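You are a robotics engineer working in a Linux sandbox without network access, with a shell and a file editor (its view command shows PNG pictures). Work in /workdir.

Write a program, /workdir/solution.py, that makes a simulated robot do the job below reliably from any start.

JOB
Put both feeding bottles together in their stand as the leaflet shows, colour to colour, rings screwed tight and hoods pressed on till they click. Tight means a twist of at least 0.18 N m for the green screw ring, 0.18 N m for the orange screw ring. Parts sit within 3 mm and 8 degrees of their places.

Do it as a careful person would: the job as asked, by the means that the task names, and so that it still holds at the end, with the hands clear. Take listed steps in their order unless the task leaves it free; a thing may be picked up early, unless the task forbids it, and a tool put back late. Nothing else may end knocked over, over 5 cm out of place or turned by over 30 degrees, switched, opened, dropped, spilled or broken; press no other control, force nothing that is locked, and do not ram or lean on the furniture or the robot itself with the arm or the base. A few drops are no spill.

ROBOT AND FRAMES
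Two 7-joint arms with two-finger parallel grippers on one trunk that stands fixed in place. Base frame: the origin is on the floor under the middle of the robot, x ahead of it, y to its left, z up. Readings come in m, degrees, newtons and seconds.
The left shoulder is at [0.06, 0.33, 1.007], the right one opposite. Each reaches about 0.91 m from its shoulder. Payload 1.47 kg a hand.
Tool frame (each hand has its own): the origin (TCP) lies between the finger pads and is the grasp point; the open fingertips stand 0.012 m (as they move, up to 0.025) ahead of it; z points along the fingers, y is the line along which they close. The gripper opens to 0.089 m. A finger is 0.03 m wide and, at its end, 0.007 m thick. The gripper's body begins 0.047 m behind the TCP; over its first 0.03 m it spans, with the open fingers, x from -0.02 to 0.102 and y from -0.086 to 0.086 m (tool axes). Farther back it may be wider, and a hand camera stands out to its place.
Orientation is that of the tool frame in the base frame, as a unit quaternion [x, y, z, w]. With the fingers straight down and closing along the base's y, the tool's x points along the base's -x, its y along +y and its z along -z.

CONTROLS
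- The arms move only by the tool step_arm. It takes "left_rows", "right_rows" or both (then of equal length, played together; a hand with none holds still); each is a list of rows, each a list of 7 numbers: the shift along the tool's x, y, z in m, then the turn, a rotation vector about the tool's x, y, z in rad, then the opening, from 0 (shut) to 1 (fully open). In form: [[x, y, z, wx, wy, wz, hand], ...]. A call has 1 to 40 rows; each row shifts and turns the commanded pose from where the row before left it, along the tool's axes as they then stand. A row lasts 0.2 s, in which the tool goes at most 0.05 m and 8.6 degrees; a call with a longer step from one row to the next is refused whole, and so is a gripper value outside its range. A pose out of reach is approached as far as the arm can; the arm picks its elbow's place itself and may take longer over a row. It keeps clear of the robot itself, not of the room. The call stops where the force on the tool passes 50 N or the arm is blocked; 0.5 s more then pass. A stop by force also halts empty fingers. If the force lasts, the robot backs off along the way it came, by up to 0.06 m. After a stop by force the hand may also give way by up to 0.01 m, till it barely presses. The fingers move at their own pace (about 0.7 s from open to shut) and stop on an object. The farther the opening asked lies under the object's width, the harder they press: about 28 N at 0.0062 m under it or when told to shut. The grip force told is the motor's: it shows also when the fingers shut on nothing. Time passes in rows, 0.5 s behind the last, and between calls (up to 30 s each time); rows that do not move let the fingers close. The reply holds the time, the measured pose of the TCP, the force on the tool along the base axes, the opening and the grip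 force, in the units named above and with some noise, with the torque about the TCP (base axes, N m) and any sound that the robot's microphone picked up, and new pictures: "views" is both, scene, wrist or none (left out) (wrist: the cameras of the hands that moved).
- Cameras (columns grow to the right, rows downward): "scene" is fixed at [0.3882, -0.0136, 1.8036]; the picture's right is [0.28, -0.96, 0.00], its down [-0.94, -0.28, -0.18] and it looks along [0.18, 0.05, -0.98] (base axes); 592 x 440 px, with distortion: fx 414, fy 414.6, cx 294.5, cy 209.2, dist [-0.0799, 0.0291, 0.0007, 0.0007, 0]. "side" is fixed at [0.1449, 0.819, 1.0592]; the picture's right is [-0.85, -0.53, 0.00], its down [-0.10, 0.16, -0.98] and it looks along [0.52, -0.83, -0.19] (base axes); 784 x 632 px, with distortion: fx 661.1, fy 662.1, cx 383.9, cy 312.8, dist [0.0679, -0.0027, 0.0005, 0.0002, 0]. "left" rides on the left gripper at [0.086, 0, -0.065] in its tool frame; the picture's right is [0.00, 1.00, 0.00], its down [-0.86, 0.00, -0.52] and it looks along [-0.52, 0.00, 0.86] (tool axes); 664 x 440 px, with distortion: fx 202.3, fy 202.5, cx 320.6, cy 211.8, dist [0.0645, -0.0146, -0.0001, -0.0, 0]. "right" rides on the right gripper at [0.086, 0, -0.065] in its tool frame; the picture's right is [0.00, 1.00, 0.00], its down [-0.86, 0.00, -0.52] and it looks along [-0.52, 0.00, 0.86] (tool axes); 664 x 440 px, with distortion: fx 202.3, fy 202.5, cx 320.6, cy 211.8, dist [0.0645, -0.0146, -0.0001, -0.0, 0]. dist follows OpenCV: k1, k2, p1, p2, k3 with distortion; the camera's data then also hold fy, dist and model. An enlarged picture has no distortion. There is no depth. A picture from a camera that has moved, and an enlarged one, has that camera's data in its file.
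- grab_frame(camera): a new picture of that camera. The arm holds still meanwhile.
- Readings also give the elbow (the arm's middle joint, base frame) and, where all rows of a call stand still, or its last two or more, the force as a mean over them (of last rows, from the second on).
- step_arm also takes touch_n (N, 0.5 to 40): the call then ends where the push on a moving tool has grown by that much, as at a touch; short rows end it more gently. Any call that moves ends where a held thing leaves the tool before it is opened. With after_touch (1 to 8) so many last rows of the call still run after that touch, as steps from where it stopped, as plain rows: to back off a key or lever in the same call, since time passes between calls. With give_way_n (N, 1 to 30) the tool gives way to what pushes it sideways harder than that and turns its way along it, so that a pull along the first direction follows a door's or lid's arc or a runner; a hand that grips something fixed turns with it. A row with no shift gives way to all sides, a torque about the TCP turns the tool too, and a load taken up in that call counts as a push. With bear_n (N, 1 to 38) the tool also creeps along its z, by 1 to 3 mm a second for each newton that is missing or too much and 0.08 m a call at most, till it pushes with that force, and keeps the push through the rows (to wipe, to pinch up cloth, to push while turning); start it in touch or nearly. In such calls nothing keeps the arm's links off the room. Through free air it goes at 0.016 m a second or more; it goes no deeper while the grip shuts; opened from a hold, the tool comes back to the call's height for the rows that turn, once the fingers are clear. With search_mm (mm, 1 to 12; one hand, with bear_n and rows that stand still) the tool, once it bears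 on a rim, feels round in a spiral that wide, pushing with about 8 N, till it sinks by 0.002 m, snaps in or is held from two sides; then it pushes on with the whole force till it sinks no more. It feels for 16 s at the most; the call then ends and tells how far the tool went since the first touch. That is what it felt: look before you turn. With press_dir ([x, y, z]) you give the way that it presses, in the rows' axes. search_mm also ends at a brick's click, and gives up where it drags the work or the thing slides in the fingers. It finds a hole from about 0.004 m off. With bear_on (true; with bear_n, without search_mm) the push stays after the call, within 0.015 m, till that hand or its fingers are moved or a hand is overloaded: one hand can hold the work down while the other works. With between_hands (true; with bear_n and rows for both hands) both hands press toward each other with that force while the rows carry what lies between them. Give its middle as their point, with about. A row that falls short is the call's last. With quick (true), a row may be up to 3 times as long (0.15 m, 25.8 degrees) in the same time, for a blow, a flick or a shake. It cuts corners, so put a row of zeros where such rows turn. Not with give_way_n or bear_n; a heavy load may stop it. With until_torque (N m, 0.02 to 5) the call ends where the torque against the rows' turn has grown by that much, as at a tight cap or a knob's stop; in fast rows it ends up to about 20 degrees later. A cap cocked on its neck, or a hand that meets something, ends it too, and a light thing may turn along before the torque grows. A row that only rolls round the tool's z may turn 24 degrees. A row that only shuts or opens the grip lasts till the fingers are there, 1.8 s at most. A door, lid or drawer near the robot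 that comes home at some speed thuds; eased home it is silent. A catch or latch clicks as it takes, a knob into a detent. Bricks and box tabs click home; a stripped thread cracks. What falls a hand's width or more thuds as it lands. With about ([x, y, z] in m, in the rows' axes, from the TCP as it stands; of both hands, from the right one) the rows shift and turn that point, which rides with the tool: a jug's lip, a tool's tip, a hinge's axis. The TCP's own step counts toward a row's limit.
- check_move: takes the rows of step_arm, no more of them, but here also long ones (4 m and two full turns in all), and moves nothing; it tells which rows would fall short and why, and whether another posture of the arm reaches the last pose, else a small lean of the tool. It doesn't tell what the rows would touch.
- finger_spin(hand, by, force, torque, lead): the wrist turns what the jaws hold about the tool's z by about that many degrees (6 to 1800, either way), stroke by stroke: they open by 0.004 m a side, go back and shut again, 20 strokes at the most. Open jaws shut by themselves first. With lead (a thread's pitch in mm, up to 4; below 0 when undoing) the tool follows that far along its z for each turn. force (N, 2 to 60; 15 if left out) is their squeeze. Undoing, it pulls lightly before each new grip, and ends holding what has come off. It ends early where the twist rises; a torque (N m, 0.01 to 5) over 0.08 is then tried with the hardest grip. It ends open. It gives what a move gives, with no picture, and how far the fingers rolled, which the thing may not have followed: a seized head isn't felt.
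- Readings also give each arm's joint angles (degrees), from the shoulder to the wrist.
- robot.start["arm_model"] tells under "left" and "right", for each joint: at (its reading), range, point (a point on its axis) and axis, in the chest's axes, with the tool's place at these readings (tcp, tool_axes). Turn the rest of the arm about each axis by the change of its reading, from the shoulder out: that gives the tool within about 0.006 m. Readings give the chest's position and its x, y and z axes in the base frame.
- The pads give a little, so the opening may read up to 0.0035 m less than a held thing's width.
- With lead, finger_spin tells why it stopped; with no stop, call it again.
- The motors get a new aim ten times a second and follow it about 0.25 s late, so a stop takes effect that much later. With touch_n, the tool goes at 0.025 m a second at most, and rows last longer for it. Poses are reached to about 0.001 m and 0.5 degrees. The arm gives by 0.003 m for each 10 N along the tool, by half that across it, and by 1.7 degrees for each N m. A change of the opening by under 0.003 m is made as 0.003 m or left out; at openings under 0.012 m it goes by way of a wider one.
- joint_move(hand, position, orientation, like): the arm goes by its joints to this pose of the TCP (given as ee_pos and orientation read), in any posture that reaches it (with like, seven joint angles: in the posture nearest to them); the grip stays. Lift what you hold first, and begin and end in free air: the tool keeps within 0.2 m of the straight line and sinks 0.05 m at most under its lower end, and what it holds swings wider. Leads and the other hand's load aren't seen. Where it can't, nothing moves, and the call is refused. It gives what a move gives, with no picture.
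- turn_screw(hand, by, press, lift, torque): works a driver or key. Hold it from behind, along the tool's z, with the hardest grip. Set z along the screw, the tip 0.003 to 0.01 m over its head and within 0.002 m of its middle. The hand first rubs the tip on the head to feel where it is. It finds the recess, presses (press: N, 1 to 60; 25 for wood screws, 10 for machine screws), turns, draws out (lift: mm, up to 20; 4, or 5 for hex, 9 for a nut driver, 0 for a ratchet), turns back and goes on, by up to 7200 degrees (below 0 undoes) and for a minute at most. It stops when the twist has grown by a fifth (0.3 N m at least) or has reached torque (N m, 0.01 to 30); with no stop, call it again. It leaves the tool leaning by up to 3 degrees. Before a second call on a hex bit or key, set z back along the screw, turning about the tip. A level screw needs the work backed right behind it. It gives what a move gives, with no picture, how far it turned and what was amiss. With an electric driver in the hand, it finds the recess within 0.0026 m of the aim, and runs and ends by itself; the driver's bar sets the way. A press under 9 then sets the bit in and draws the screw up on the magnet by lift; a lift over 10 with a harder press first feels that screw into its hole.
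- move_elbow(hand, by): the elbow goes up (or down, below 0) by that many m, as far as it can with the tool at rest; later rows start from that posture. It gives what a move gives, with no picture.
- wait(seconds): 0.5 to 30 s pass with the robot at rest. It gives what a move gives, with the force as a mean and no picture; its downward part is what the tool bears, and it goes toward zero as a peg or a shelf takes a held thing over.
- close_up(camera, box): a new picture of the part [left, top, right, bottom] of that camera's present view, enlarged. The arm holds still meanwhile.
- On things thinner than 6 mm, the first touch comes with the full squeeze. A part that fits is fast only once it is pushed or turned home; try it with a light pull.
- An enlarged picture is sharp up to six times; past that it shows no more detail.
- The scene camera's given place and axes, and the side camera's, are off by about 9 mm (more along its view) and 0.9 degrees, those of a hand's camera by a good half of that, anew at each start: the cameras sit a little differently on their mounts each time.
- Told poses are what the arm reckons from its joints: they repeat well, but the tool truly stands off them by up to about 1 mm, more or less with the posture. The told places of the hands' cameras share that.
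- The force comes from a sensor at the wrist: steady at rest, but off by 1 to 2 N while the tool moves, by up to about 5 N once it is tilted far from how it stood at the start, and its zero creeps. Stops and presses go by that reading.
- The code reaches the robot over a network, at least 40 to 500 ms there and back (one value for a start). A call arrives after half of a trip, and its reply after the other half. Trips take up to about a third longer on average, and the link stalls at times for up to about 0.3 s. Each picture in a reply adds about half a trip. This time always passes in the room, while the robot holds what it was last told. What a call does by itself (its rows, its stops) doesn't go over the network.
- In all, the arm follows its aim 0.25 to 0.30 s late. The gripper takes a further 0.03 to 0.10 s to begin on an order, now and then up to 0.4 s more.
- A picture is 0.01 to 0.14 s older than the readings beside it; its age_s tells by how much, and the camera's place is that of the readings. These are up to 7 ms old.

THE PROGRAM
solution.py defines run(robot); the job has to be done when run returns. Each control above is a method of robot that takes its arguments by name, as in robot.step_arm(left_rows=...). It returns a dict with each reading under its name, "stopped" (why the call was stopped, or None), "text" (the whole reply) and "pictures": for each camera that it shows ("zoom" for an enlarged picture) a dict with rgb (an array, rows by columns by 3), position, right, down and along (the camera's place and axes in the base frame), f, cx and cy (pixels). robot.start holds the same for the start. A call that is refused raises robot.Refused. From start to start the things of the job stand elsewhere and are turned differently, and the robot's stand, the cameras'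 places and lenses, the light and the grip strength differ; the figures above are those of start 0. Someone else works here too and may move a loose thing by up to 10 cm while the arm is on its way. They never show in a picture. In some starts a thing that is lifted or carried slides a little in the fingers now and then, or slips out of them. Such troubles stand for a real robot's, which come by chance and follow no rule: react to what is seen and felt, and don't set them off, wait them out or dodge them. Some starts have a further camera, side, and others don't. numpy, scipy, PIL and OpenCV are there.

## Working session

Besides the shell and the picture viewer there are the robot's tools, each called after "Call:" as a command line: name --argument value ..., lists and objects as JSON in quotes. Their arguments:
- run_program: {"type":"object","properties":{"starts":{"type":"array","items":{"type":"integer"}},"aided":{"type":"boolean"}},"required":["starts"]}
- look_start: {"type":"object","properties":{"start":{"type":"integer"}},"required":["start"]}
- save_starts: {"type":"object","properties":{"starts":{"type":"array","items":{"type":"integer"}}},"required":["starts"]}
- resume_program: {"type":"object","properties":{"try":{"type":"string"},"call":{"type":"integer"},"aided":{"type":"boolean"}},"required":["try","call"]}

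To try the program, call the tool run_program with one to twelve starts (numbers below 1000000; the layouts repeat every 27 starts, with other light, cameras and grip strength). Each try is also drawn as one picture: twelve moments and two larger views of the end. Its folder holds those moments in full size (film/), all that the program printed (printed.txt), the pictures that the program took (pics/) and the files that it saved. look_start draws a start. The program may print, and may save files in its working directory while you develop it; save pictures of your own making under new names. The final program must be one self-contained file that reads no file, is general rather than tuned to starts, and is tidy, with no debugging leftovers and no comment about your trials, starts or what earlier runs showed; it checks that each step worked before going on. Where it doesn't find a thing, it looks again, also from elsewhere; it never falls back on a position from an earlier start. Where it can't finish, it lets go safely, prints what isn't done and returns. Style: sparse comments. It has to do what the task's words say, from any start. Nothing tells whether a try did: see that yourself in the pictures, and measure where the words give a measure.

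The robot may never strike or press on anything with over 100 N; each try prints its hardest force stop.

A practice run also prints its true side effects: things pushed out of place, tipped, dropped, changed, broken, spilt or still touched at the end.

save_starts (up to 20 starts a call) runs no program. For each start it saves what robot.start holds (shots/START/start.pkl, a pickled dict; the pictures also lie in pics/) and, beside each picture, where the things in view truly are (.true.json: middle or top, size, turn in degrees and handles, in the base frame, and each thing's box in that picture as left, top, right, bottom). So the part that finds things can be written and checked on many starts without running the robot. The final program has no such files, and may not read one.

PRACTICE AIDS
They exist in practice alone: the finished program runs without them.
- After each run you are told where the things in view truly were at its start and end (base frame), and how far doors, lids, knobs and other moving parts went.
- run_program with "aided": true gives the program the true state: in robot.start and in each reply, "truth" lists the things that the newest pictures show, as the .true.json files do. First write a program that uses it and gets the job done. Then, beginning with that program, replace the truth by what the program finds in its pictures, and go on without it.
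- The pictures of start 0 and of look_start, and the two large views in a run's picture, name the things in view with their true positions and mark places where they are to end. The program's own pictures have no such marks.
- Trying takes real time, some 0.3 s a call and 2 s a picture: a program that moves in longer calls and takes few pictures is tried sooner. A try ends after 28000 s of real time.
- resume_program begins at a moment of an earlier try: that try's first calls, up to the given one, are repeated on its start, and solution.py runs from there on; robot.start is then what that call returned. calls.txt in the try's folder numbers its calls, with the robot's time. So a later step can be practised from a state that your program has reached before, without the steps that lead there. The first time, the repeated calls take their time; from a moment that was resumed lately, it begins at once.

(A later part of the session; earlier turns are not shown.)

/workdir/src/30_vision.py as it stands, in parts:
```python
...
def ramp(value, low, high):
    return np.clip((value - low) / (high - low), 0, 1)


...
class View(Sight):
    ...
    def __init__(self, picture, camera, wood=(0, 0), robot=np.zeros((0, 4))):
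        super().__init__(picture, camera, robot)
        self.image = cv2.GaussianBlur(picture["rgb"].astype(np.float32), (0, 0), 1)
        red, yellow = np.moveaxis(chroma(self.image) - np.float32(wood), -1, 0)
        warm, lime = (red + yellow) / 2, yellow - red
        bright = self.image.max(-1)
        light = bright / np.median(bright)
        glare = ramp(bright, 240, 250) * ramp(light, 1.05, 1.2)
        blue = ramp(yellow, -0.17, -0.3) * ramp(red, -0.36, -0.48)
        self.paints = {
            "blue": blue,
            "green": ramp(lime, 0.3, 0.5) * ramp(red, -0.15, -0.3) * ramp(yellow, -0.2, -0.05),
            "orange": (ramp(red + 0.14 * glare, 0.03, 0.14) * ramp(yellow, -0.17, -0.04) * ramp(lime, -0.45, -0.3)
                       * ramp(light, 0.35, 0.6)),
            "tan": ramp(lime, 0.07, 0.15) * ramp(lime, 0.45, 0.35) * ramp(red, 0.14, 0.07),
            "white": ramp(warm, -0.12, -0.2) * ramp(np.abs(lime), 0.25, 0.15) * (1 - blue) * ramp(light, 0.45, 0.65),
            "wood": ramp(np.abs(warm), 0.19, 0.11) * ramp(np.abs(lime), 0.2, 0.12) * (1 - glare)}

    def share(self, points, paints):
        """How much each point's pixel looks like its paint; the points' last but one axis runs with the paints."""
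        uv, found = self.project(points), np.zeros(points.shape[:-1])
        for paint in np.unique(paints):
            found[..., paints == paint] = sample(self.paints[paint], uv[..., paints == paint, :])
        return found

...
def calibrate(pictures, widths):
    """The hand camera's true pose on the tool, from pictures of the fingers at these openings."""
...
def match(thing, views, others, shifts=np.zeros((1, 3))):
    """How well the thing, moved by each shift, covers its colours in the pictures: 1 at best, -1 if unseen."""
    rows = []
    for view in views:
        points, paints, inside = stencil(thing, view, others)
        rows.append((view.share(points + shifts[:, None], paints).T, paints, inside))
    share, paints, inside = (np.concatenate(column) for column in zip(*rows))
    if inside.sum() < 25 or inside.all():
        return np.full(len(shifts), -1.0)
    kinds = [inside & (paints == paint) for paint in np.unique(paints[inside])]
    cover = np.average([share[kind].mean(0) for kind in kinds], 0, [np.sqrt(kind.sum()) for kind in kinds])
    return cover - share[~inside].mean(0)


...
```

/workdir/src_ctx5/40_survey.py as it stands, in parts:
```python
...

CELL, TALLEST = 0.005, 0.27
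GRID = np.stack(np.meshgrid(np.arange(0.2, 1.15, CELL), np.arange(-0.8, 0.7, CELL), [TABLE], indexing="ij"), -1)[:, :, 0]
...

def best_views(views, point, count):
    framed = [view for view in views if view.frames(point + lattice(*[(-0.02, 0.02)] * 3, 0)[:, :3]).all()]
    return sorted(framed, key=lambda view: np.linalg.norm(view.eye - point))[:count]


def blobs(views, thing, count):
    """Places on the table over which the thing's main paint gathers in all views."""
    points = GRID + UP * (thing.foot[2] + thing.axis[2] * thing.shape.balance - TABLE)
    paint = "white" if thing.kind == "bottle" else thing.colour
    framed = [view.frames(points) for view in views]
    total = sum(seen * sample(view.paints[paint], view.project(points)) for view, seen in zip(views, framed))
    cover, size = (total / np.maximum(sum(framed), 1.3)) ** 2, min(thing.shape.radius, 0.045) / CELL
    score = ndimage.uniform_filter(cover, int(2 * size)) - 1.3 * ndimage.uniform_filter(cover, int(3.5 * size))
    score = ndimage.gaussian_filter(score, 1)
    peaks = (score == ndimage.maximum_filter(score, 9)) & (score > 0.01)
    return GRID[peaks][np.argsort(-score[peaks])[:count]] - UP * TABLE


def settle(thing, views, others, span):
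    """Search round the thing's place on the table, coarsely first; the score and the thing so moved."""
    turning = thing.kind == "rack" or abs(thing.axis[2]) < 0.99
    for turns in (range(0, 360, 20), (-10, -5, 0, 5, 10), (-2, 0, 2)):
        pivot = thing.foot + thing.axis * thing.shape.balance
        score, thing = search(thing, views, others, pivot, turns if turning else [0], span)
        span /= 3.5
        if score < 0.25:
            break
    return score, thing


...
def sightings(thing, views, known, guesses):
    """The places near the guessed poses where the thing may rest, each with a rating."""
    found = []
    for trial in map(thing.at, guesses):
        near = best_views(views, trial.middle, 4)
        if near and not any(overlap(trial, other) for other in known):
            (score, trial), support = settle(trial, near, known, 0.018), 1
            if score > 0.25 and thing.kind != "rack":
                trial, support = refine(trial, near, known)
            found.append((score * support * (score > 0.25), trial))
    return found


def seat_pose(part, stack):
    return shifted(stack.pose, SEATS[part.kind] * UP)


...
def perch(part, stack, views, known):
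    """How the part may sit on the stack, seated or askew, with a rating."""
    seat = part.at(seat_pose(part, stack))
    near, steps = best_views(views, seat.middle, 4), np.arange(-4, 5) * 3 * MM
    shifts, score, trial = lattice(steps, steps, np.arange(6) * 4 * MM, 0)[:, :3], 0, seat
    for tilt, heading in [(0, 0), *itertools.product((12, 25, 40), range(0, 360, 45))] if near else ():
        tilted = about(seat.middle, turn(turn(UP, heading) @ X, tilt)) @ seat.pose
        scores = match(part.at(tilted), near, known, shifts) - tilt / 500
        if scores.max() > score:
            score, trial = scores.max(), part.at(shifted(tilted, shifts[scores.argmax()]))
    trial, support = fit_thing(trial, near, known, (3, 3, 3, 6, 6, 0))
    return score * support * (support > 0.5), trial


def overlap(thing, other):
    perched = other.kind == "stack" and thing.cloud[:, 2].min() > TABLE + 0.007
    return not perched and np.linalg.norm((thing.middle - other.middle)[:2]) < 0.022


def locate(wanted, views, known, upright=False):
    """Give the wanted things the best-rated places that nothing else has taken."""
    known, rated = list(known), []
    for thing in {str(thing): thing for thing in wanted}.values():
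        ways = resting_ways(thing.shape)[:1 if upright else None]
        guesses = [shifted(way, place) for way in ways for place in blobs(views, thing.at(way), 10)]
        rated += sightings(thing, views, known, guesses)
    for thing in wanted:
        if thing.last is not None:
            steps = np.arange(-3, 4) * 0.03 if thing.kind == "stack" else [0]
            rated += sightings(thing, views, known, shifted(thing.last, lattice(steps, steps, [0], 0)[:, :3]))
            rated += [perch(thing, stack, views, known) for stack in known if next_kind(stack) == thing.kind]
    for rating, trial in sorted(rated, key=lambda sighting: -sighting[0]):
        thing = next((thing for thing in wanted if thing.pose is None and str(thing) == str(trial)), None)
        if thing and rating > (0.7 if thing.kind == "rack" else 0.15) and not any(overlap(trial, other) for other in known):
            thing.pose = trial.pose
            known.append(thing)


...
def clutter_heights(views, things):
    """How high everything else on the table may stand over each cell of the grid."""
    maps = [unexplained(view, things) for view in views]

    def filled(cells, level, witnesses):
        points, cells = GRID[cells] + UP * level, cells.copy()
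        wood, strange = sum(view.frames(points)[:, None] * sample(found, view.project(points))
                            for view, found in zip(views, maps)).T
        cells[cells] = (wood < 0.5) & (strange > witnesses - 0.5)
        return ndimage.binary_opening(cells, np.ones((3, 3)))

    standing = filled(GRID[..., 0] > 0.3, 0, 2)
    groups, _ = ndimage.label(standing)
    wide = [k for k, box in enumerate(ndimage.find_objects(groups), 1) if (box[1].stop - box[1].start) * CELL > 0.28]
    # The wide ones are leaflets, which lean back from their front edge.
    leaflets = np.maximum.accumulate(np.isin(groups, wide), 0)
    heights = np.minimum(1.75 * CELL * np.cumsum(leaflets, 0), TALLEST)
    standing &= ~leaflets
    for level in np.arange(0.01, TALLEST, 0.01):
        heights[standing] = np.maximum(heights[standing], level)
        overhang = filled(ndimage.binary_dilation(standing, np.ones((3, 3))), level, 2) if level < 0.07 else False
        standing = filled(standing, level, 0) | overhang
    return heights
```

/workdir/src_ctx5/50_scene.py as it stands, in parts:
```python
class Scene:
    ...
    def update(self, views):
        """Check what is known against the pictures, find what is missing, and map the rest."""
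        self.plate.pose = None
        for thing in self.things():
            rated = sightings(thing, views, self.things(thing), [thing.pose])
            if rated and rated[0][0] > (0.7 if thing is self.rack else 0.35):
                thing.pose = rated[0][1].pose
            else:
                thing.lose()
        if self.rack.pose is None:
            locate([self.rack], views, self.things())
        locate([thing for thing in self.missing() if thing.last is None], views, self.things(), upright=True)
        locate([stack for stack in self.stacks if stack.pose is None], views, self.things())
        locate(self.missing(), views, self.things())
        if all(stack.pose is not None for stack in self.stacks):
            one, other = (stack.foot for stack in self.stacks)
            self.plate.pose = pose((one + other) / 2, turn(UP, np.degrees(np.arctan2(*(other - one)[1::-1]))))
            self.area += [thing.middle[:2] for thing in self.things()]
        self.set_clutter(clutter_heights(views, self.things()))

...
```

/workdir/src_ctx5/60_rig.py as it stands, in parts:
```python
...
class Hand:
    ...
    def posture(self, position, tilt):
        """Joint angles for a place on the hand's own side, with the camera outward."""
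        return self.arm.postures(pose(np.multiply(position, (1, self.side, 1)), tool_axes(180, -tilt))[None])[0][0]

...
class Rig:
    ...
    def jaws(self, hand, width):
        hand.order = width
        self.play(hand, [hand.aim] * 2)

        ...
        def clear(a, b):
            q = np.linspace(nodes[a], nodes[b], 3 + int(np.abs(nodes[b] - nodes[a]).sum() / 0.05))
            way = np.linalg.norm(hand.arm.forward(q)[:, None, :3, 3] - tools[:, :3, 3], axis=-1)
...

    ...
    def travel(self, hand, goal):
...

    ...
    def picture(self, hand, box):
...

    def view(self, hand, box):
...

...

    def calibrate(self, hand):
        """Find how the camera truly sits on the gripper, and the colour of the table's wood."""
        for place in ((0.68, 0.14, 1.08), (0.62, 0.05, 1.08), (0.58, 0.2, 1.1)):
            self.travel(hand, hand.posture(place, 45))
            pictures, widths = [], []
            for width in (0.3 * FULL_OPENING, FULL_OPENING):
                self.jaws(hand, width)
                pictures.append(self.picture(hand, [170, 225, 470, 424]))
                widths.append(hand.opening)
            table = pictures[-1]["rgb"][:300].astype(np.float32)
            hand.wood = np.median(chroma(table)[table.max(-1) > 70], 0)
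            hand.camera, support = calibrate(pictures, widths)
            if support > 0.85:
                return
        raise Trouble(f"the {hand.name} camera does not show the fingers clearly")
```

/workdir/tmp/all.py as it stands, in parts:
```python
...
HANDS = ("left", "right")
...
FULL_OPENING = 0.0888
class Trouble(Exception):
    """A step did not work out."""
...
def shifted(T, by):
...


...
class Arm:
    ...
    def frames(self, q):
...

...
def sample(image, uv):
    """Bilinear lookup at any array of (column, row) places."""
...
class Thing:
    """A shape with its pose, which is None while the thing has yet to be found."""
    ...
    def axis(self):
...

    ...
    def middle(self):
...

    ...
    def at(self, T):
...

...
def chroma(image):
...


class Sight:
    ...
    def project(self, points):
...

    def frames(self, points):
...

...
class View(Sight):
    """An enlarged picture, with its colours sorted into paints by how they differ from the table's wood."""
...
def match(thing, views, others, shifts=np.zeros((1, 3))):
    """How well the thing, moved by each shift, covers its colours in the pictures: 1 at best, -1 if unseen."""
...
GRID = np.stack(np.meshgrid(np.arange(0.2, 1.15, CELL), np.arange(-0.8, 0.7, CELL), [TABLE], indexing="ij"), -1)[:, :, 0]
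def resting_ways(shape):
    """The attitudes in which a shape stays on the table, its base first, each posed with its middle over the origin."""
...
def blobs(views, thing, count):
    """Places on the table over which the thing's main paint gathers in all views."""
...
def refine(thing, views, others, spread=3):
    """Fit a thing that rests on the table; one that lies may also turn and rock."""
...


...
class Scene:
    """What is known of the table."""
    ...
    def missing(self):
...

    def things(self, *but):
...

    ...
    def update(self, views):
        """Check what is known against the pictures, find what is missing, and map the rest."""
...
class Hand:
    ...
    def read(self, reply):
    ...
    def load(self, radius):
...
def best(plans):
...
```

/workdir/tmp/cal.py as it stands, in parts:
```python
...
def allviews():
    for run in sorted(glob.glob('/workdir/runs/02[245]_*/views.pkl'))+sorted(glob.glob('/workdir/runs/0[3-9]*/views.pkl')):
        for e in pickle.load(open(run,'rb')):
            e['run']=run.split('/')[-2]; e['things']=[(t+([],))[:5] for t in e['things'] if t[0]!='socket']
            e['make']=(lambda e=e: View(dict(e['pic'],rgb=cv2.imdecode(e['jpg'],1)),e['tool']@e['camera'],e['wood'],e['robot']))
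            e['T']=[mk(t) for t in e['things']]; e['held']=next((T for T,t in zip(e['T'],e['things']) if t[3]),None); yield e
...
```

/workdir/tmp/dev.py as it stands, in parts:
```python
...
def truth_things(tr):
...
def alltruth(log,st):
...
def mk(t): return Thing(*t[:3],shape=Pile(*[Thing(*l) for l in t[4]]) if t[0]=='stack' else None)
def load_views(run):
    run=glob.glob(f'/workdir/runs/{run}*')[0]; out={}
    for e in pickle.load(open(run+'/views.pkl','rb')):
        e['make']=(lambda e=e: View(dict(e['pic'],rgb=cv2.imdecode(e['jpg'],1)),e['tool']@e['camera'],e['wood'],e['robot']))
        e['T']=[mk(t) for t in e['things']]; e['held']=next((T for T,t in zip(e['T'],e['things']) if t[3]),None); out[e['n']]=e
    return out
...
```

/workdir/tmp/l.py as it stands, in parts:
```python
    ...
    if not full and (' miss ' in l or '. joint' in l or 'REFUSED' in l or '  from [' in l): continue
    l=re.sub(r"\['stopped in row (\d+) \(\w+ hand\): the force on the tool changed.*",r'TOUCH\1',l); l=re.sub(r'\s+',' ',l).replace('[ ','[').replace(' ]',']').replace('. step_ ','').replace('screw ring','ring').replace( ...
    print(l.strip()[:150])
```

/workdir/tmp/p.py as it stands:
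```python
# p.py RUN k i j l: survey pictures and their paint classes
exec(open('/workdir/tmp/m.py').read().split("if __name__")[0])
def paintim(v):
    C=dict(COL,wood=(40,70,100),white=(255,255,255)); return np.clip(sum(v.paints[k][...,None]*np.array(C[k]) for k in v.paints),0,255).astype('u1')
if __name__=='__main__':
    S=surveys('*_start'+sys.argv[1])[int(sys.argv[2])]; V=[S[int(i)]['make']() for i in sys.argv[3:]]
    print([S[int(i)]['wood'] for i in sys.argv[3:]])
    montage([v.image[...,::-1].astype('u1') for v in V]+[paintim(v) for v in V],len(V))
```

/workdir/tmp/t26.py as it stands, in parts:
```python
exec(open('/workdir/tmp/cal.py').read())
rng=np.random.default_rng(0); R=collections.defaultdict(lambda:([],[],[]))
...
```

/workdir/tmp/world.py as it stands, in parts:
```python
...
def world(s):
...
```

View /workdir/tmp/a.png

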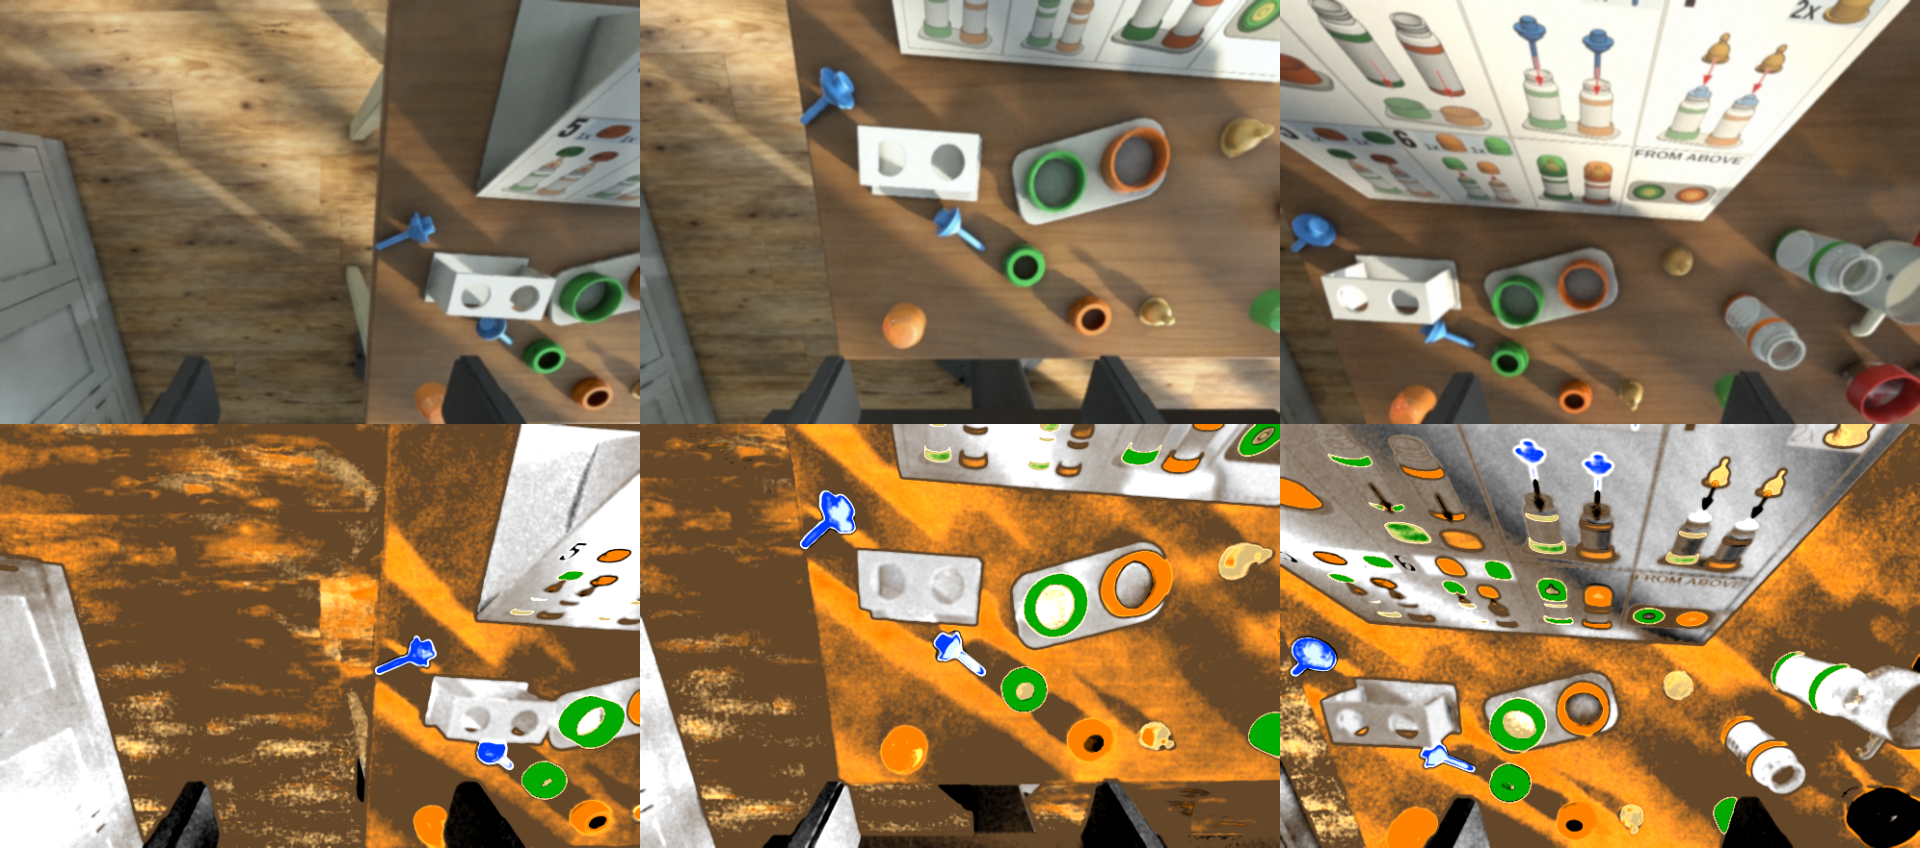

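```bash
cd /workdir; cat > tmp/t27.py <<'E'
exec(open('/workdir/tmp/dev.py').read())
import json
N=collections.defaultdict(list)
for s in range(27):
    seen={}
    for f in glob.glob(f'shots/{s}/pics/*.true.json'):
        j=json.load(open(f)); j=j if isinstance(j,list) else next(v for v in j.values() if isinstance(v,list))
        for t in j: seen[t['name'],tuple(np.round(t.get('centre',t.get('top')),2))]=t
    for (n,c),t in seen.items(): N[n].append([*c[:2],*t['size']])
for n,a in N.items():
    a=np.array(a); print(n,len(a),'x',a[:,0].min(),a[:,0].max(),'y',a[:,1].min(),a[:,1].max(),'size',a[:,2:].max(0))
NEAR=GRID[(abs(GRID[...,0]-.48)<.1)&(abs(GRID[...,1]+.03)<.25)]
for run in sorted(glob.glob('runs/02[234]*/views.pkl')):
    E=pickle.load(open(run,'rb'))[:12]; out=[]
    for h in HANDS:
        e=min((e for e in E if e['hand']==h and e['tool'][2,3]>1.04),key=lambda e:np.linalg.norm(e['tool'][:2,3]-(.46,0)))
        v=View(dict(e['pic'],rgb=cv2.imdecode(e['jpg'],1)),e['tool']@e['camera']); P=NEAR[v.frames(NEAR)]
        w=np.median(chroma(sample(v.image,v.project(P))),0); out+=list(w-e['wood'])
    print(run[14:16],np.round(w,2),(np.array(out)*100).round().astype(int),end='; ')
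E
python tmp/t27.py
```

```text
bottle stand 27 x 0.52 0.75 y -0.18 0.17 size [0.18 0.09 0.03]
green feeding bottle 27 x 0.43 0.72 y -0.37 0.12 size [0.05 0.05 0.12]
vent tube 54 x 0.38 0.85 y -0.24 0.44 size [0.04 0.04 0.07]
teat 54 x 0.38 0.79 y -0.41 0.39 size [0.04 0.04 0.04]
orange feeding bottle 27 x 0.37 0.74 y -0.37 -0.04 size [0.05 0.05 0.12]
green screw ring 27 x 0.38 0.89 y -0.18 0.33 size [0.05 0.05 0.02]
green hood 27 x 0.37 0.76 y -0.43 0.02 size [0.06 0.06 0.05]
orange screw ring 27 x 0.37 0.7 y -0.37 0.11 size [0.05 0.05 0.02]
orange hood 27 x 0.36 0.64 y -0.06 0.36 size [0.06 0.06 0.05]
cone sieve 24 x 0.42 0.56 y -0.52 -0.37 size [0.08 0.08 0.07]
drip rack 21 x 0.57 0.74 y 0.03 0.36 size [0.13 0.07 0.07]
press bowl 13 x 0.58 0.73 y -0.5 -0.35 size [0.18 0.09 0.07]
pulp cup 5 x 0.46 0.52 y -0.63 -0.48 size [0.06 0.06 0.06]
leaflet 6 x 0.76 0.86 y -0.04 0.1 size [0.42 0.19 0.27]
54 [0.22 0.34] [0 2 0 3]; 55 [0.24 0.28] [1 4 0 2]; 56 [0.21 0.31] [2 1 1 1]; 57 [0.22 0.29] [-1  1 -2  0]; 58 [0.22 0.23] [1 3 0 2]; 59 [0.21 0.27] [0 2 0 3]; 60 [0.22 0.28] [ 2  5 -1  3]; 61 [0.26 0.28] [0 3 0 3]; 62 [0.27 0.3 ] [2 2 0 3]; 9/ [0.25 0.32] [0 2 2 3]; 66 [0.26 0.3 ] [1 2 1 5]; 67 [0.18 0.24] [0 1 1 2]; 68 [0.25 0.35] [0 0 0 2]; 69 [0.27 0.34] [1 3 0 4]; 70 [0.23 0.29] [-1  0  0  2]; 71 [0.25 0.27] [3 3 3 5]; 72 [0.24 0.29] [0 1 0 2]; 73 [0.24 0.3 ] [0 1 0 3]; 74 [0.23 0.29] [-1  2 -2  3]; 75 [0.21 0.24] [1 1 0 2]; 76 [0.22 0.3 ] [1 3 0 2]; 77 [0.22 0.28] [-1 -1 -2  1]; 79 [0.24 0.3 ] [5 3 7 7]; 82 [0.2  0.26] [ 0  1 -2  1]; 90 [0.23 0.32] [2 2 1 4]; 
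```

```bash
cd /workdir; grep -E "TROUBLE|END" runs/024_start80/printed.txt | cut -c1-200 | uniq -f1 | head; python tmp/l.py 024_start80 0 45 | grep -E "err" | cut -c1-90
```

```text
440   !! TROUBLE no hand can take the tan teat
END calls 482 real 850 cpu 178 ['440:no hand can take the tan teat', '440:no hand can take the tan teat', '440:no hand can take the tan teat', '440:no hand can take the tan teat', '480:no hand can tak
```

```bash
cd /workdir; grep -E "^ *[0-9]+ +>" runs/024_start80/printed.txt | sed -E 's/ +/ /g; s/q\[.*\]//; s/blue vent tube/vent/' | awk '{printf "%s; ",$0}' | cut -c1-1800; echo; python tmp/l.py 024_start80 480 480 | grep err | cut -c1-80
```

```text
 0 > survey;  53 > clear_way;  53 > survey;  93 > add bottle green stack;  93 > pick right tilt 45 cost 21 w54  green bottle; 106 > seat right green stack; 128 > inspect right green bottle green stack; 129 > survey; 171 > add bottle orange stack; 171 > pick right tilt 0 cost 0 w54  orange bottle; 183 > seat right orange stack; 195 > inspect right orange bottle orange stack; 196 > survey; 236 > add vent tube green stack; 236 > pick left tilt 90 cost 20 w20  vent; 251 > seat left green stack; 265 > inspect left vent green stack; 266 > survey; 305 > add vent tube orange stack; 305 > pick right tilt -30 cost 22 w20  vent; 317 > seat right orange stack; 331 > inspect right vent orange stack; 332 > survey; 372 > add teat green stack; 372 > pick left tilt 0 cost 1 w31  tan teat; 386 > seat left green stack; 401 > inspect left tan teat green stack; 402 > survey; 440 > add teat orange stack; 440 > make_room tan teat orange stack; 440 > recover; 440 > add teat orange stack; 440 > make_room tan teat orange stack; 440 > recover; 440 > add teat orange stack; 440 > make_room tan teat orange stack; 440 > recover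; 440 > add teat orange stack; 440 > make_room tan teat orange stack; 440 > recover; 440 > survey; 480 > add teat orange stack; 480 > make_room tan teat orange stack; 480 > recover; 480 > add teat orange stack; 480 > make_room tan teat orange stack; 480 > recover; 480 > add teat orange stack; 480 > make_room tan teat orange stack; 480 > recover; 480 > add teat orange stack; 480 > make_room tan teat orange stack; 480 > recover; 480 > recover; 

480 white plate [525. 110. 744.] err [-0.2 1.4 -13.] tilt 0.0/0
480 teat [923. 494. 752.] err [401.2 340.2 -139.8] tilt 113.8/0
480 green ring [391. -143. 751.] err [-1.5 3.1 0.5] tilt 0.0/0
480 orange ring [632. -335. 750.] err [-1.7 2.4 0.5] tilt 0.0/0
480 green hood [489. -317. 765.] err [-1.9 3.6 -0.] tilt 0.0/0
480 orange hood [922. 539. 767.] err [332.7 577.6 1.8] tilt 110.3/0
480 green stack [523. 154. 827.] err [0.2 -0.6 0.] tilt 0.0/0
480 orange stack [527. 66. 812.] err [-0.7 3.3 0.] tilt 0.0/0
```

```bash
cd /workdir; python - <<'E'
s=open('src/30_vision.py').read()
a=s.index("        blue = ramp(yellow"); b=s.index("    def share(")
s=s[:a]+'''        blue = ramp(yellow, -0.19, -0.32) * ramp(red, -0.36, -0.48)
        self.paints = {
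            "blue": blue,
            "green": ramp(lime, 0.28, 0.48) * ramp(red, -0.15, -0.3) * ramp(yellow, -0.22, -0.07),
            "orange": (ramp(red + 0.14 * glare, 0.03, 0.14) * ramp(yellow, -0.19, -0.06) * ramp(lime, -0.47, -0.32)
                       * ramp(light, 0.35, 0.6)),
            "tan": ramp(lime, 0.06, 0.14) * ramp(lime, 0.43, 0.33) * ramp(red, 0.14, 0.07),
            "white": ramp(warm, -0.13, -0.21) * ramp(np.abs(lime), 0.25, 0.15) * (1 - blue) * ramp(light, 0.45, 0.65),
            "wood": ramp(np.abs(warm), 0.19, 0.11) * ramp(np.abs(lime), 0.2, 0.12) * (1 - glare)}

'''+s[b:]
open('src/30_vision.py','w').write(s)
s=open('src/40_survey.py').read()
s=s.replace("filled(GRID[..., 0] > 0.3, 0, 2)","filled(GRID[..., 0] > FRONT, 0, 2)").replace("CELL, TALLEST = 0.005, 0.27","CELL, TALLEST, FRONT = 0.005, 0.27, 0.37")
s=s.replace('''def best_views(''','''def wood_colour(view):
    """The commonest colour of the table right before the robot."""
    near = GRID[(np.abs(GRID[..., :2] - (0.48, -0.03)) < (0.1, 0.25)).all(-1)]
    return np.median(chroma(sample(view.image, view.project(near[view.frames(near)]))), 0)


def best_views(''')
open('src/40_survey.py','w').write(s)
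s=open('src/60_rig.py').read()
a=s.index("    def calibrate(self, hand):")
s=s[:a]+'''    def calibrate(self, hand):
        """Find how the camera truly sits on the gripper."""
        for place in ((0.68, 0.14, 1.08), (0.62, 0.05, 1.08), (0.58, 0.2, 1.1)):
            self.travel(hand, hand.posture(place, 45))
            pictures, widths = [], []
            for width in (0.3 * FULL_OPENING, FULL_OPENING):
                self.jaws(hand, width)
                pictures.append(self.picture(hand, [170, 225, 470, 424]))
                widths.append(hand.opening)
            camera, support = calibrate(pictures, widths)
            if support > 0.85:
                return camera
        raise Trouble(f"the {hand.name} camera does not show the fingers clearly")
'''
open('src/60_rig.py','w').write(s)
s=open('tmp/dev.py').read()
s=s.replace('''    for e in pickle.load(open(run+'/views.pkl','rb')):
''','''    for e in fixwood(pickle.load(open(run+'/views.pkl','rb')),run):
''').replace('def load_views(run):','''def fixwood(E,run):
    if int(run.split('/runs/')[1][:3])<25:
        for h in HANDS:
            e=min((e for e in E[:12] if e['hand']==h and e['tool'][2,3]>1.04),key=lambda e:np.linalg.norm(e['tool'][:2,3]-(.46,0)))
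            w=wood_colour(View(dict(e['pic'],rgb=cv2.imdecode(e['jpg'],1)),e['tool']@e['camera']))
            for e in E:
                if e['hand']==h: e['wood']=w
        for e in E: e['things']=[(t+([],))[:5] for t in e['things'] if t[0]!='socket']
    return E
def load_views(run):''')
open('tmp/dev.py','w').write(s)
s=open('tmp/cal.py').read()
s=s.replace("for e in pickle.load(open(run,'rb')):","for e in fixwood(pickle.load(open(run,'rb')),run):")
open('tmp/cal.py','w').write(s)
E
cat > tmp/t28.py <<'E'
# first surveys of saved runs: rating of true and of false places
exec(open('/workdir/tmp/world.py').read())
_s=sightings; LOG=[]
def sightings(thing,*a):
    r=_s(thing,*a); LOG.extend(r); return r
for run in sys.argv[1:]:
    E=load_views(run); S=[]
    for e in E.values():
        if e['T']: break
        S.append(e)
    S=[e for e in S if 'wood' in e][-12:]
    TT=truth_things(alltruth([dict(truth=e['truth']) for e in S],dict(truth=None)))
    sc=Scene(); LOG.clear(); V=[e['make']() for e in S]; sc.update(V); H=clutter_heights(V,sc.things())
    def err(t):
        C=[np.linalg.norm((x.middle-t.middle)[:2]) for x in TT if x.colour==t.colour and x.kind=={'stack':'socket'}.get(t.kind,t.kind)]
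        return min(C) if C else 9
    true=collections.defaultdict(float); false=collections.defaultdict(float)
    for r,t in LOG:
        if err(t)<.01: k=(str(t),*np.round(min((x.middle for x in TT),key=lambda m:np.linalg.norm((m-t.middle)[:2]))[:2],3)); true[k]=max(true[k],r)
        elif all(np.linalg.norm((x.middle-t.middle)[:2])>.03 for x in sc.things()) and t.kind!='rack': false[str(t)]=max(false[str(t)],r)
    print(run[-2:],len(V),'miss',[str(t) for t in sc.missing()+[sc.rack] if t.pose is None],'bad',[(str(t),round(err(t),3)) for t in sc.things() if err(t)>.008 and t.kind!='plate'],
      'low',['%s %.2f'%(k[0],r) for k,r in true.items() if r<.4],'false',['%s %.2f'%(k,r) for k,r in false.items() if r>.15],flush=True)
    pickle.dump(([(t.kind,t.colour,t.pose) for t in sc.things()],H),open(f'/workdir/tmp/world{int(run.split("start")[1])%27}.pkl','wb'))
E
(python tmp/t28.py 022_start{54,55,56,57,58,59,60,61,62,9} 024_start79 024_start90 > /tmp/o1.txt 2>&1 &  python tmp/t28.py 023_start{66..77} 024_start82 > /tmp/o2.txt 2>&1; wait); cat /tmp/o1.txt /tmp/o2.txt | cut -c1-250
```

```text
54 8 miss [] bad [] low [] false ['green bottle 0.19', 'orange bottle 0.20', 'tan teat 0.25', 'green screw ring 0.17', 'green hood 0.17', 'orange hood 0.18']
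55 8 miss [] bad [] low [] false ['green bottle 0.17', 'orange bottle 0.17', 'tan teat 0.22']
56 8 miss [] bad [] low [] false []
57 8 miss [] bad [] low [] false ['tan teat 0.16']
58 8 miss [] bad [] low [] false ['green bottle 0.28', 'orange bottle 0.28']
59 8 miss [] bad [] low ['orange screw ring 0.40'] false ['tan teat 0.17']
60 8 miss [] bad [] low ['orange screw ring 0.35'] false ['green bottle 0.39', 'orange bottle 0.39', 'tan teat 0.19']
61 8 miss [] bad [] low [] false []
62 8 miss [] bad [] low ['orange screw ring 0.32'] false ['tan teat 0.16']
t9 8 miss [] bad [] low [] false ['green hood 0.17']
79 12 miss [] bad [] low ['orange screw ring 0.22'] false ['tan teat 0.29', 'green screw ring 0.18', 'green hood 0.16']
90 12 miss [] bad [] low [] false ['green bottle 0.16', 'orange bottle 0.19', 'green hood 0.19']
66 8 miss [] bad [] low ['orange hood 0.29', 'orange stack 0.39'] false ['green screw ring 0.16', 'green hood 0.15']
67 8 miss [] bad [] low [] false []
68 8 miss [] bad [] low [] false ['tan teat 0.16']
69 8 miss [] bad [] low [] false ['tan teat 0.16', 'green hood 0.19']
70 8 miss [] bad [] low [] false ['green hood 0.18']
71 8 miss [] bad [] low [] false ['green bottle 0.25', 'orange bottle 0.25']
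72 8 miss [] bad [] low [] false []
73 8 miss [] bad [] low [] false []
74 8 miss [] bad [] low [] false ['green bottle 0.16', 'orange bottle 0.16', 'green hood 0.24']
75 8 miss [] bad [] low [] false ['tan teat 0.17']
76 8 miss [] bad [] low ['orange bottle 0.16'] false ['blue vent tube 0.26']
77 8 miss [] bad [] low [] false []
82 12 miss [] bad [] low [] false ['green bottle 0.17', 'orange bottle 0.17', 'tan teat 0.15', 'green hood 0.18']
```

```bash
cd /workdir
cat > tmp/t29.py <<'E'
exec(open('/workdir/tmp/p.py').read().split("if __name__=='__main__':\n    S=")[0])
ims=[];ps=[]
for run,name in (('023_start76','orange bottle'),('024_start79','orange screw ring'),('023_start66','orange hood'),('022_start60','green bottle')):
    E=load_views(run); S=[e for e in E.values() if not e['T']]; V=[e['make']() for e in S]
    TT=truth_things(alltruth([dict(truth=e['truth']) for e in S],dict(truth=None))); t=next(t for t in TT if str(t)==name); o=[x for x in TT if x is not t and x.kind!='vent tube']
    if run.endswith('60'):
        t=Thing('bottle','green'); r=sorted((x for w in resting_ways(t.shape) for x in sightings(t,V,TT,[shifted(w,p) for p in blobs(V,t.at(w),10)])),key=lambda x:-x[0]); t=r[0][1]; o=TT; print(t.middle,t.axis)
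    near=best_views(V,t.middle,4); print(run,'match',match(t,near,o),[match(t,[v],o) for v in near],refine(t,near,o)[1])
    for v in near[:2]:
        u=v.project(t.cloud); c=(u.min(0)+u.max(0))/2; h=np.ptp(u,axis=0).max()*.9; M=np.array([[115/h,0,115-115/h*c[0]],[0,115/h,115-115/h*c[1]]])
        ims.append(cv2.warpAffine(v.image[...,::-1].astype('u1'),M,(230,230))); ps.append(cv2.warpAffine(paintim(v),M,(230,230)))
cv2.imwrite('tmp/a.png',np.vstack([np.hstack(ims),np.hstack(ps)]))
E
python tmp/t29.py
```

```text
Traceback (most recent call last):
  File "/workdir/tmp/t29.py", line 8, in <module>
    near=best_views(V,t.middle,4); print(run,'match',match(t,near,o),[match(t,[v],o) for v in near],refine(t,near,o)[1])
                                                     ~~~~~^^^^^^^^^^
  File "/workdir/tmp/all.py", line 630, in match
    share, paints, inside = (np.concatenate(column) for column in zip(*rows))
    ^^^^^^^^^^^^^^^^^^^^^
ValueError: not enough values to unpack (expected 3, got 0)
```

```bash
cd /workdir; cat > tmp/t30.py <<'E'
exec(open('/workdir/tmp/p.py').read().split("if __name__=='__main__':\n    S=")[0])
E=load_views('023_start76'); S=[e for e in E.values() if not e['T']]; V=[e['make']() for e in S]
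TT=truth_things(alltruth([dict(truth=e['truth']) for e in S],dict(truth=None))); t=next(t for t in TT if str(t)=='orange bottle'); print(len(V),t.middle)
for v,e in zip(V,S): print(e['hand'],e['tool'][:3,3],v.project(t.middle[None]),v.size,v.centre[1]+.82*v.f)
E
python tmp/t30.py
```

```text
8 [ 0.37 -0.06  0.8 ]
left [0.69 0.12 1.07] [[452.5  459.29]] [664 441] 576.086
left [0.7  0.38 1.07] [[621.29 463.61]] [664 441] 576.086
left [0.47 0.35 1.05] [[695.17 415.72]] [664 441] 576.086
left [0.47 0.09 1.05] [[466.17 415.14]] [664 441] 576.086
right [ 0.69 -0.12  1.07] [[290.38 460.85]] [664 441] 576.086
right [ 0.7  -0.38  1.07] [[117.04 465.24]] [664 441] 576.086
right [ 0.47 -0.35  1.05] [[ 66.32 414.49]] [664 441] 576.086
right [ 0.47 -0.09  1.05] [[300.02 415.01]] [664 441] 576.086
```

```bash
cd /workdir; sed -i "s/('023_start76','orange bottle')/('022_start62','orange screw ring')/" tmp/t29.py; python tmp/t29.py
```

```text
022_start62 match [0.54] [array([0.43]), array([0.47]), array([0.65]), array([0.65])] 0.5728987993138936
024_start79 match [0.26] [array([0.22]), array([0.41]), array([0.1]), array([0.31])] 0.7571884984025559
023_start66 match [0.31] [array([0.1]), array([0.44]), array([-0.05]), array([0.71])] 0.8367346938775511
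[ 0.78 -0.41  0.8 ] [0. 0. 1.]
022_start60 match [0.56] [array([0.56])] 0.6143497757847534
```

View /workdir/tmp/a.png

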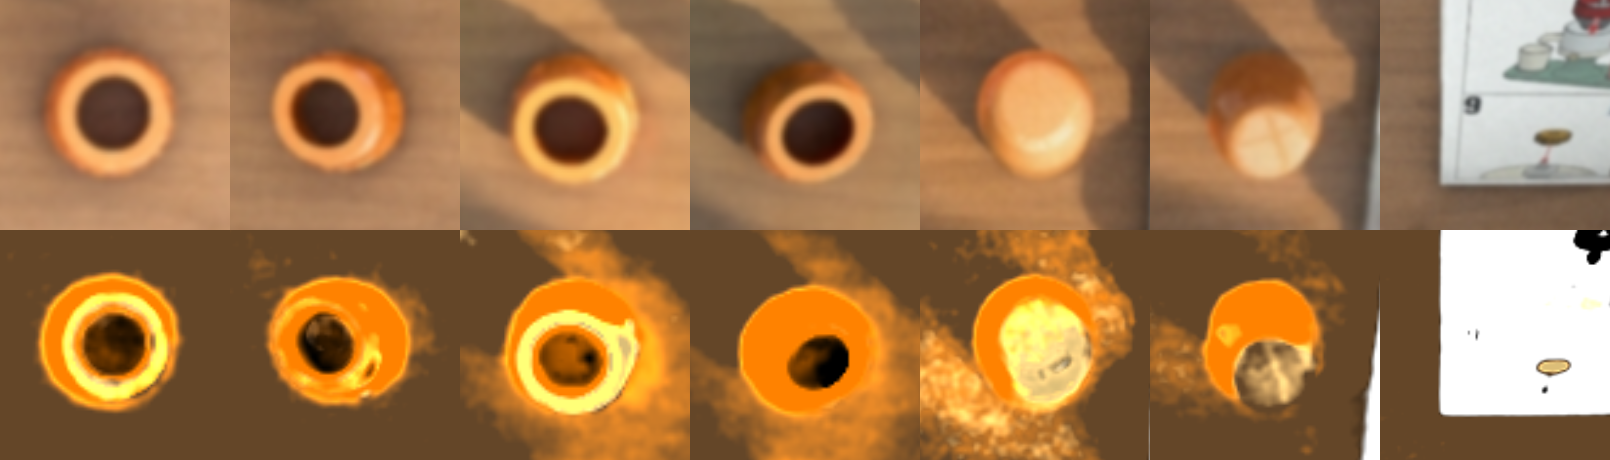

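```bash
cd /workdir; python - <<'E'
s=open('src/30_vision.py').read()
s=s.replace('''    cover = np.average([share[kind].mean(0) for kind in kinds], 0, [np.sqrt(kind.sum()) for kind in kinds])
    return cover - share[~inside].mean(0)''','''    covers = [np.log(share[kind].mean(0) + 0.02) for kind in kinds]
    return np.exp(np.average(covers, 0, [np.sqrt(kind.sum()) for kind in kinds])) - share[~inside].mean(0)''')
open('src/30_vision.py','w').write(s)
s=open('src/40_survey.py').read()
s=s.replace("        if score < 0.25:\n            break","        if score < FAINT:\n            break").replace("if score > 0.25 and thing.kind","if score > FAINT and thing.kind").replace("(score > 0.25), trial))","(score > FAINT), trial))")
s=s.replace("CELL, TALLEST, FRONT = 0.005, 0.27, 0.37","CELL, TALLEST, FRONT, FAINT = 0.005, 0.27, 0.37, 0.15")
open('src/40_survey.py','w').write(s)
E
cat > tmp/t31.py <<'E'
exec(open('/workdir/tmp/world.py').read())
out=[]
for run in sys.argv[2:]:
    E=load_views(run); S=[e for e in E.values() if not e['T']][-12:]; V=[e['make']() for e in S]
    TT=truth_things(alltruth([dict(truth=e['truth']) for e in S],dict(truth=None))); sc=Scene()
    for thing in {str(t):t for t in sc.loose+sc.stacks}.values():
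        for way in resting_ways(thing.shape):
            for p in blobs(V,thing.at(way),10):
                t=thing.at(shifted(way,p)); near=best_views(V,t.middle,4)
                if not near: continue
                score,t=settle(t,near,[],.018)
                if score<FAINT: continue
                t,sup=refine(t,near,[]); x=min((x for x in TT if x.kind not in('plate','rack')),key=lambda x:np.linalg.norm((x.middle-t.middle)[:2])); d=np.linalg.norm((x.middle-t.middle)[:2])
                same=x.colour==t.colour and x.kind=={'stack':'socket'}.get(t.kind,t.kind)
                cls='true' if same and d<.008 and (t.axis[2]>.99 or t.kind=='vent tube') else 'pose' if same and d<.03 else 'other' if d<.03 else 'false'
                out.append((run[-2:],str(t),cls,score,sup,len(near),tuple(np.round(x.middle[:2],2))))
pickle.dump(out,open(sys.argv[1],'wb'))
E
(python tmp/t31.py /tmp/c1.pkl 022_start{54,55,56,57,58,59,60,61,62,9} 024_start79 024_start90 &  python tmp/t31.py /tmp/c2.pkl 023_start{66..75} 023_start77 024_start82; wait)
cat > tmp/t32.py <<'E'
import pickle,numpy as np,cv2
D=pickle.load(open('/tmp/c1.pkl','rb'))+pickle.load(open('/tmp/c2.pkl','rb')); best={}
for d in D:
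    if d[2]=='true':
        k=d[0],d[1],d[6]
        if k not in best or d[3]*d[4]>best[k][3]*best[k][4]: best[k]=d
for name,f in (('s*u',lambda s,u,n:s*u),('sqrt s*u2',lambda s,u,n:s**.5*u*u),('sqrt s*u',lambda s,u,n:s**.5*u),('s*u2',lambda s,u,n:s*u*u),('sqrt s*u2*n',lambda s,u,n:s**.5*u*u*min(1,.4+.2*n))):
    print(name)
    for c,L in (('true',sorted(best.values(),key=lambda d:f(*d[3:6]))),('false',sorted((d for d in D if d[2]=='false'),key=lambda d:-f(*d[3:6])))):
        print('  ',c,'; '.join('%s %s %.2f(%.2f,%.2f,%d)'%(d[0],d[1][0]+d[1].split()[-1][:4],f(*d[3:6]),*d[3:6]) for d in L[:6]))
E
python tmp/t32.py
```

```text
s*u
   true 79 oring 0.23(0.31,0.74,4); 66 ohood 0.30(0.36,0.84,4); 62 oring 0.33(0.53,0.62,4); 60 oring 0.37(0.50,0.74,4); 66 ostac 0.41(0.54,0.76,4); 59 oring 0.41(0.58,0.71,4)
   false 60 gbott 0.40(0.68,0.60,1); 60 obott 0.40(0.68,0.60,1); 79 tteat 0.30(0.44,0.69,1); 68 ghood 0.28(0.42,0.68,1); 54 ghood 0.28(0.46,0.61,2); 68 tteat 0.28(0.43,0.65,1)
sqrt s*u2
   true 62 oring 0.28(0.53,0.62,4); 79 oring 0.31(0.31,0.74,4); 68 oring 0.33(0.68,0.63,4); 71 ghood 0.36(0.73,0.65,4); 58 gbott 0.36(0.62,0.68,4); 59 oring 0.38(0.58,0.71,4)
   false 79 tteat 0.32(0.44,0.69,1); 68 ghood 0.30(0.42,0.68,1); 74 ghood 0.29(0.37,0.69,1); 60 gbott 0.29(0.68,0.60,1); 60 obott 0.29(0.68,0.60,1); 74 ghood 0.29(0.39,0.68,1)
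sqrt s*u
   true 79 oring 0.41(0.31,0.74,4); 62 oring 0.45(0.53,0.62,4); 66 ohood 0.50(0.36,0.84,4); 68 oring 0.52(0.68,0.63,4); 60 oring 0.52(0.50,0.74,4); 58 gbott 0.53(0.62,0.68,4)
   false 60 gbott 0.49(0.68,0.60,1); 60 obott 0.49(0.68,0.60,1); 79 tteat 0.46(0.44,0.69,1); 68 ghood 0.44(0.42,0.68,1); 68 tteat 0.42(0.43,0.65,1); 74 ghood 0.42(0.37,0.69,1)
s*u2
   true 79 oring 0.17(0.31,0.74,4); 62 oring 0.21(0.53,0.62,4); 66 ohood 0.25(0.36,0.84,4); 68 oring 0.27(0.68,0.63,4); 60 oring 0.27(0.50,0.74,4); 58 gbott 0.29(0.62,0.68,4)
   false 60 gbott 0.24(0.68,0.60,1); 60 obott 0.24(0.68,0.60,1); 79 tteat 0.21(0.44,0.69,1); 68 ghood 0.19(0.42,0.68,1); 68 tteat 0.18(0.43,0.65,1); 74 ghood 0.18(0.37,0.69,1)
sqrt s*u2*n
   true 62 oring 0.28(0.53,0.62,4); 79 oring 0.31(0.31,0.74,4); 68 oring 0.33(0.68,0.63,4); 71 ghood 0.36(0.73,0.65,4); 58 gbott 0.36(0.62,0.68,4); 59 oring 0.38(0.58,0.71,4)
   false 54 ghood 0.20(0.46,0.61,2); 79 tteat 0.19(0.44,0.69,1); 66 ghood 0.18(0.37,0.61,2); 82 ghood 0.18(0.43,0.52,3); 54 ghood 0.18(0.44,0.58,2); 68 ghood 0.18(0.42,0.68,1)
```

```bash
cd /workdir; python - <<'E'
s=open('src/40_survey.py').read()
a=s.index("def sightings("); b=s.index("def seat_pose")
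s=s[:a]+'''def rating(score, support, views):
    """One figure for colours and edges; what few views show may be a picture on a leaflet."""
    return np.sqrt(max(score, 0)) * support ** 2 * min(1, (1 + len(views)) / 4)


def sightings(thing, views, known, guesses):
    """The places near the guessed poses where the thing may rest, each with a rating."""
    found = []
    for trial in map(thing.at, guesses):
        near = best_views(views, trial.middle, 4)
        if near and not any(overlap(trial, other) for other in known):
            score, trial = settle(trial, near, known, 0.018)
            if score > FAINT:
                trial, support = (trial, score ** 2) if thing.kind == "rack" else refine(trial, near, known)
                found.append((rating(score, support, near), trial))
    return found


'''+s[b:]
s=s.replace("    return score * support * (support > 0.5), trial","    return rating(score, support, near), trial")
s=s.replace('''    for rating, trial in sorted(rated, key=lambda sighting: -sighting[0]):''','''    for merit, trial in sorted(rated, key=lambda sighting: -sighting[0]):''')
s=s.replace('''rating > (0.7 if thing.kind == "rack" else 0.15) and''','merit > 0.19 and')
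s=s.replace("    peaks = (score == ndimage.maximum_filter(score, 9)) & (score > 0.01)","    peaks = (score == ndimage.maximum_filter(score, 9)) & (score > 0.01) & (np.hypot(*GRID.T[:2]).T < 1)")
open('src/40_survey.py','w').write(s)
s=open('src/50_scene.py').read()
s=s.replace("if rated and rated[0][0] > (0.7 if thing is self.rack else 0.35):","if rated and rated[0][0] > 0.35:")
open('src/50_scene.py','w').write(s)
E
sed -i 's/if r<.4\]/if r<.35]/; s/if r>.15\]/if r>.17]/' tmp/t28.py
(python tmp/t28.py 022_start{54,55,56,57,58,59,60,61,62,9} 024_start79 024_start90 > /tmp/o1.txt 2>&1 &  python tmp/t28.py 023_start{66..77} 024_start82 > /tmp/o2.txt 2>&1; wait); cat /tmp/o1.txt /tmp/o2.txt | grep -v "miss \[\] bad \[\] low \[\] false \[\]" | cut -c1-250; python tmp/t20.py 1 9 25
```

```text
62 8 miss [] bad [] low ['green screw ring 0.35', 'orange screw ring 0.28'] false []
79 12 miss [] bad [] low ['orange screw ring 0.31'] false []
68 8 miss [] bad [] low ['orange screw ring 0.33'] false []
76 8 miss ['orange bottle'] bad [] low [] false []
1 14s v(0.76,0.42):-|F -;
9 15s 
25 16s 
```

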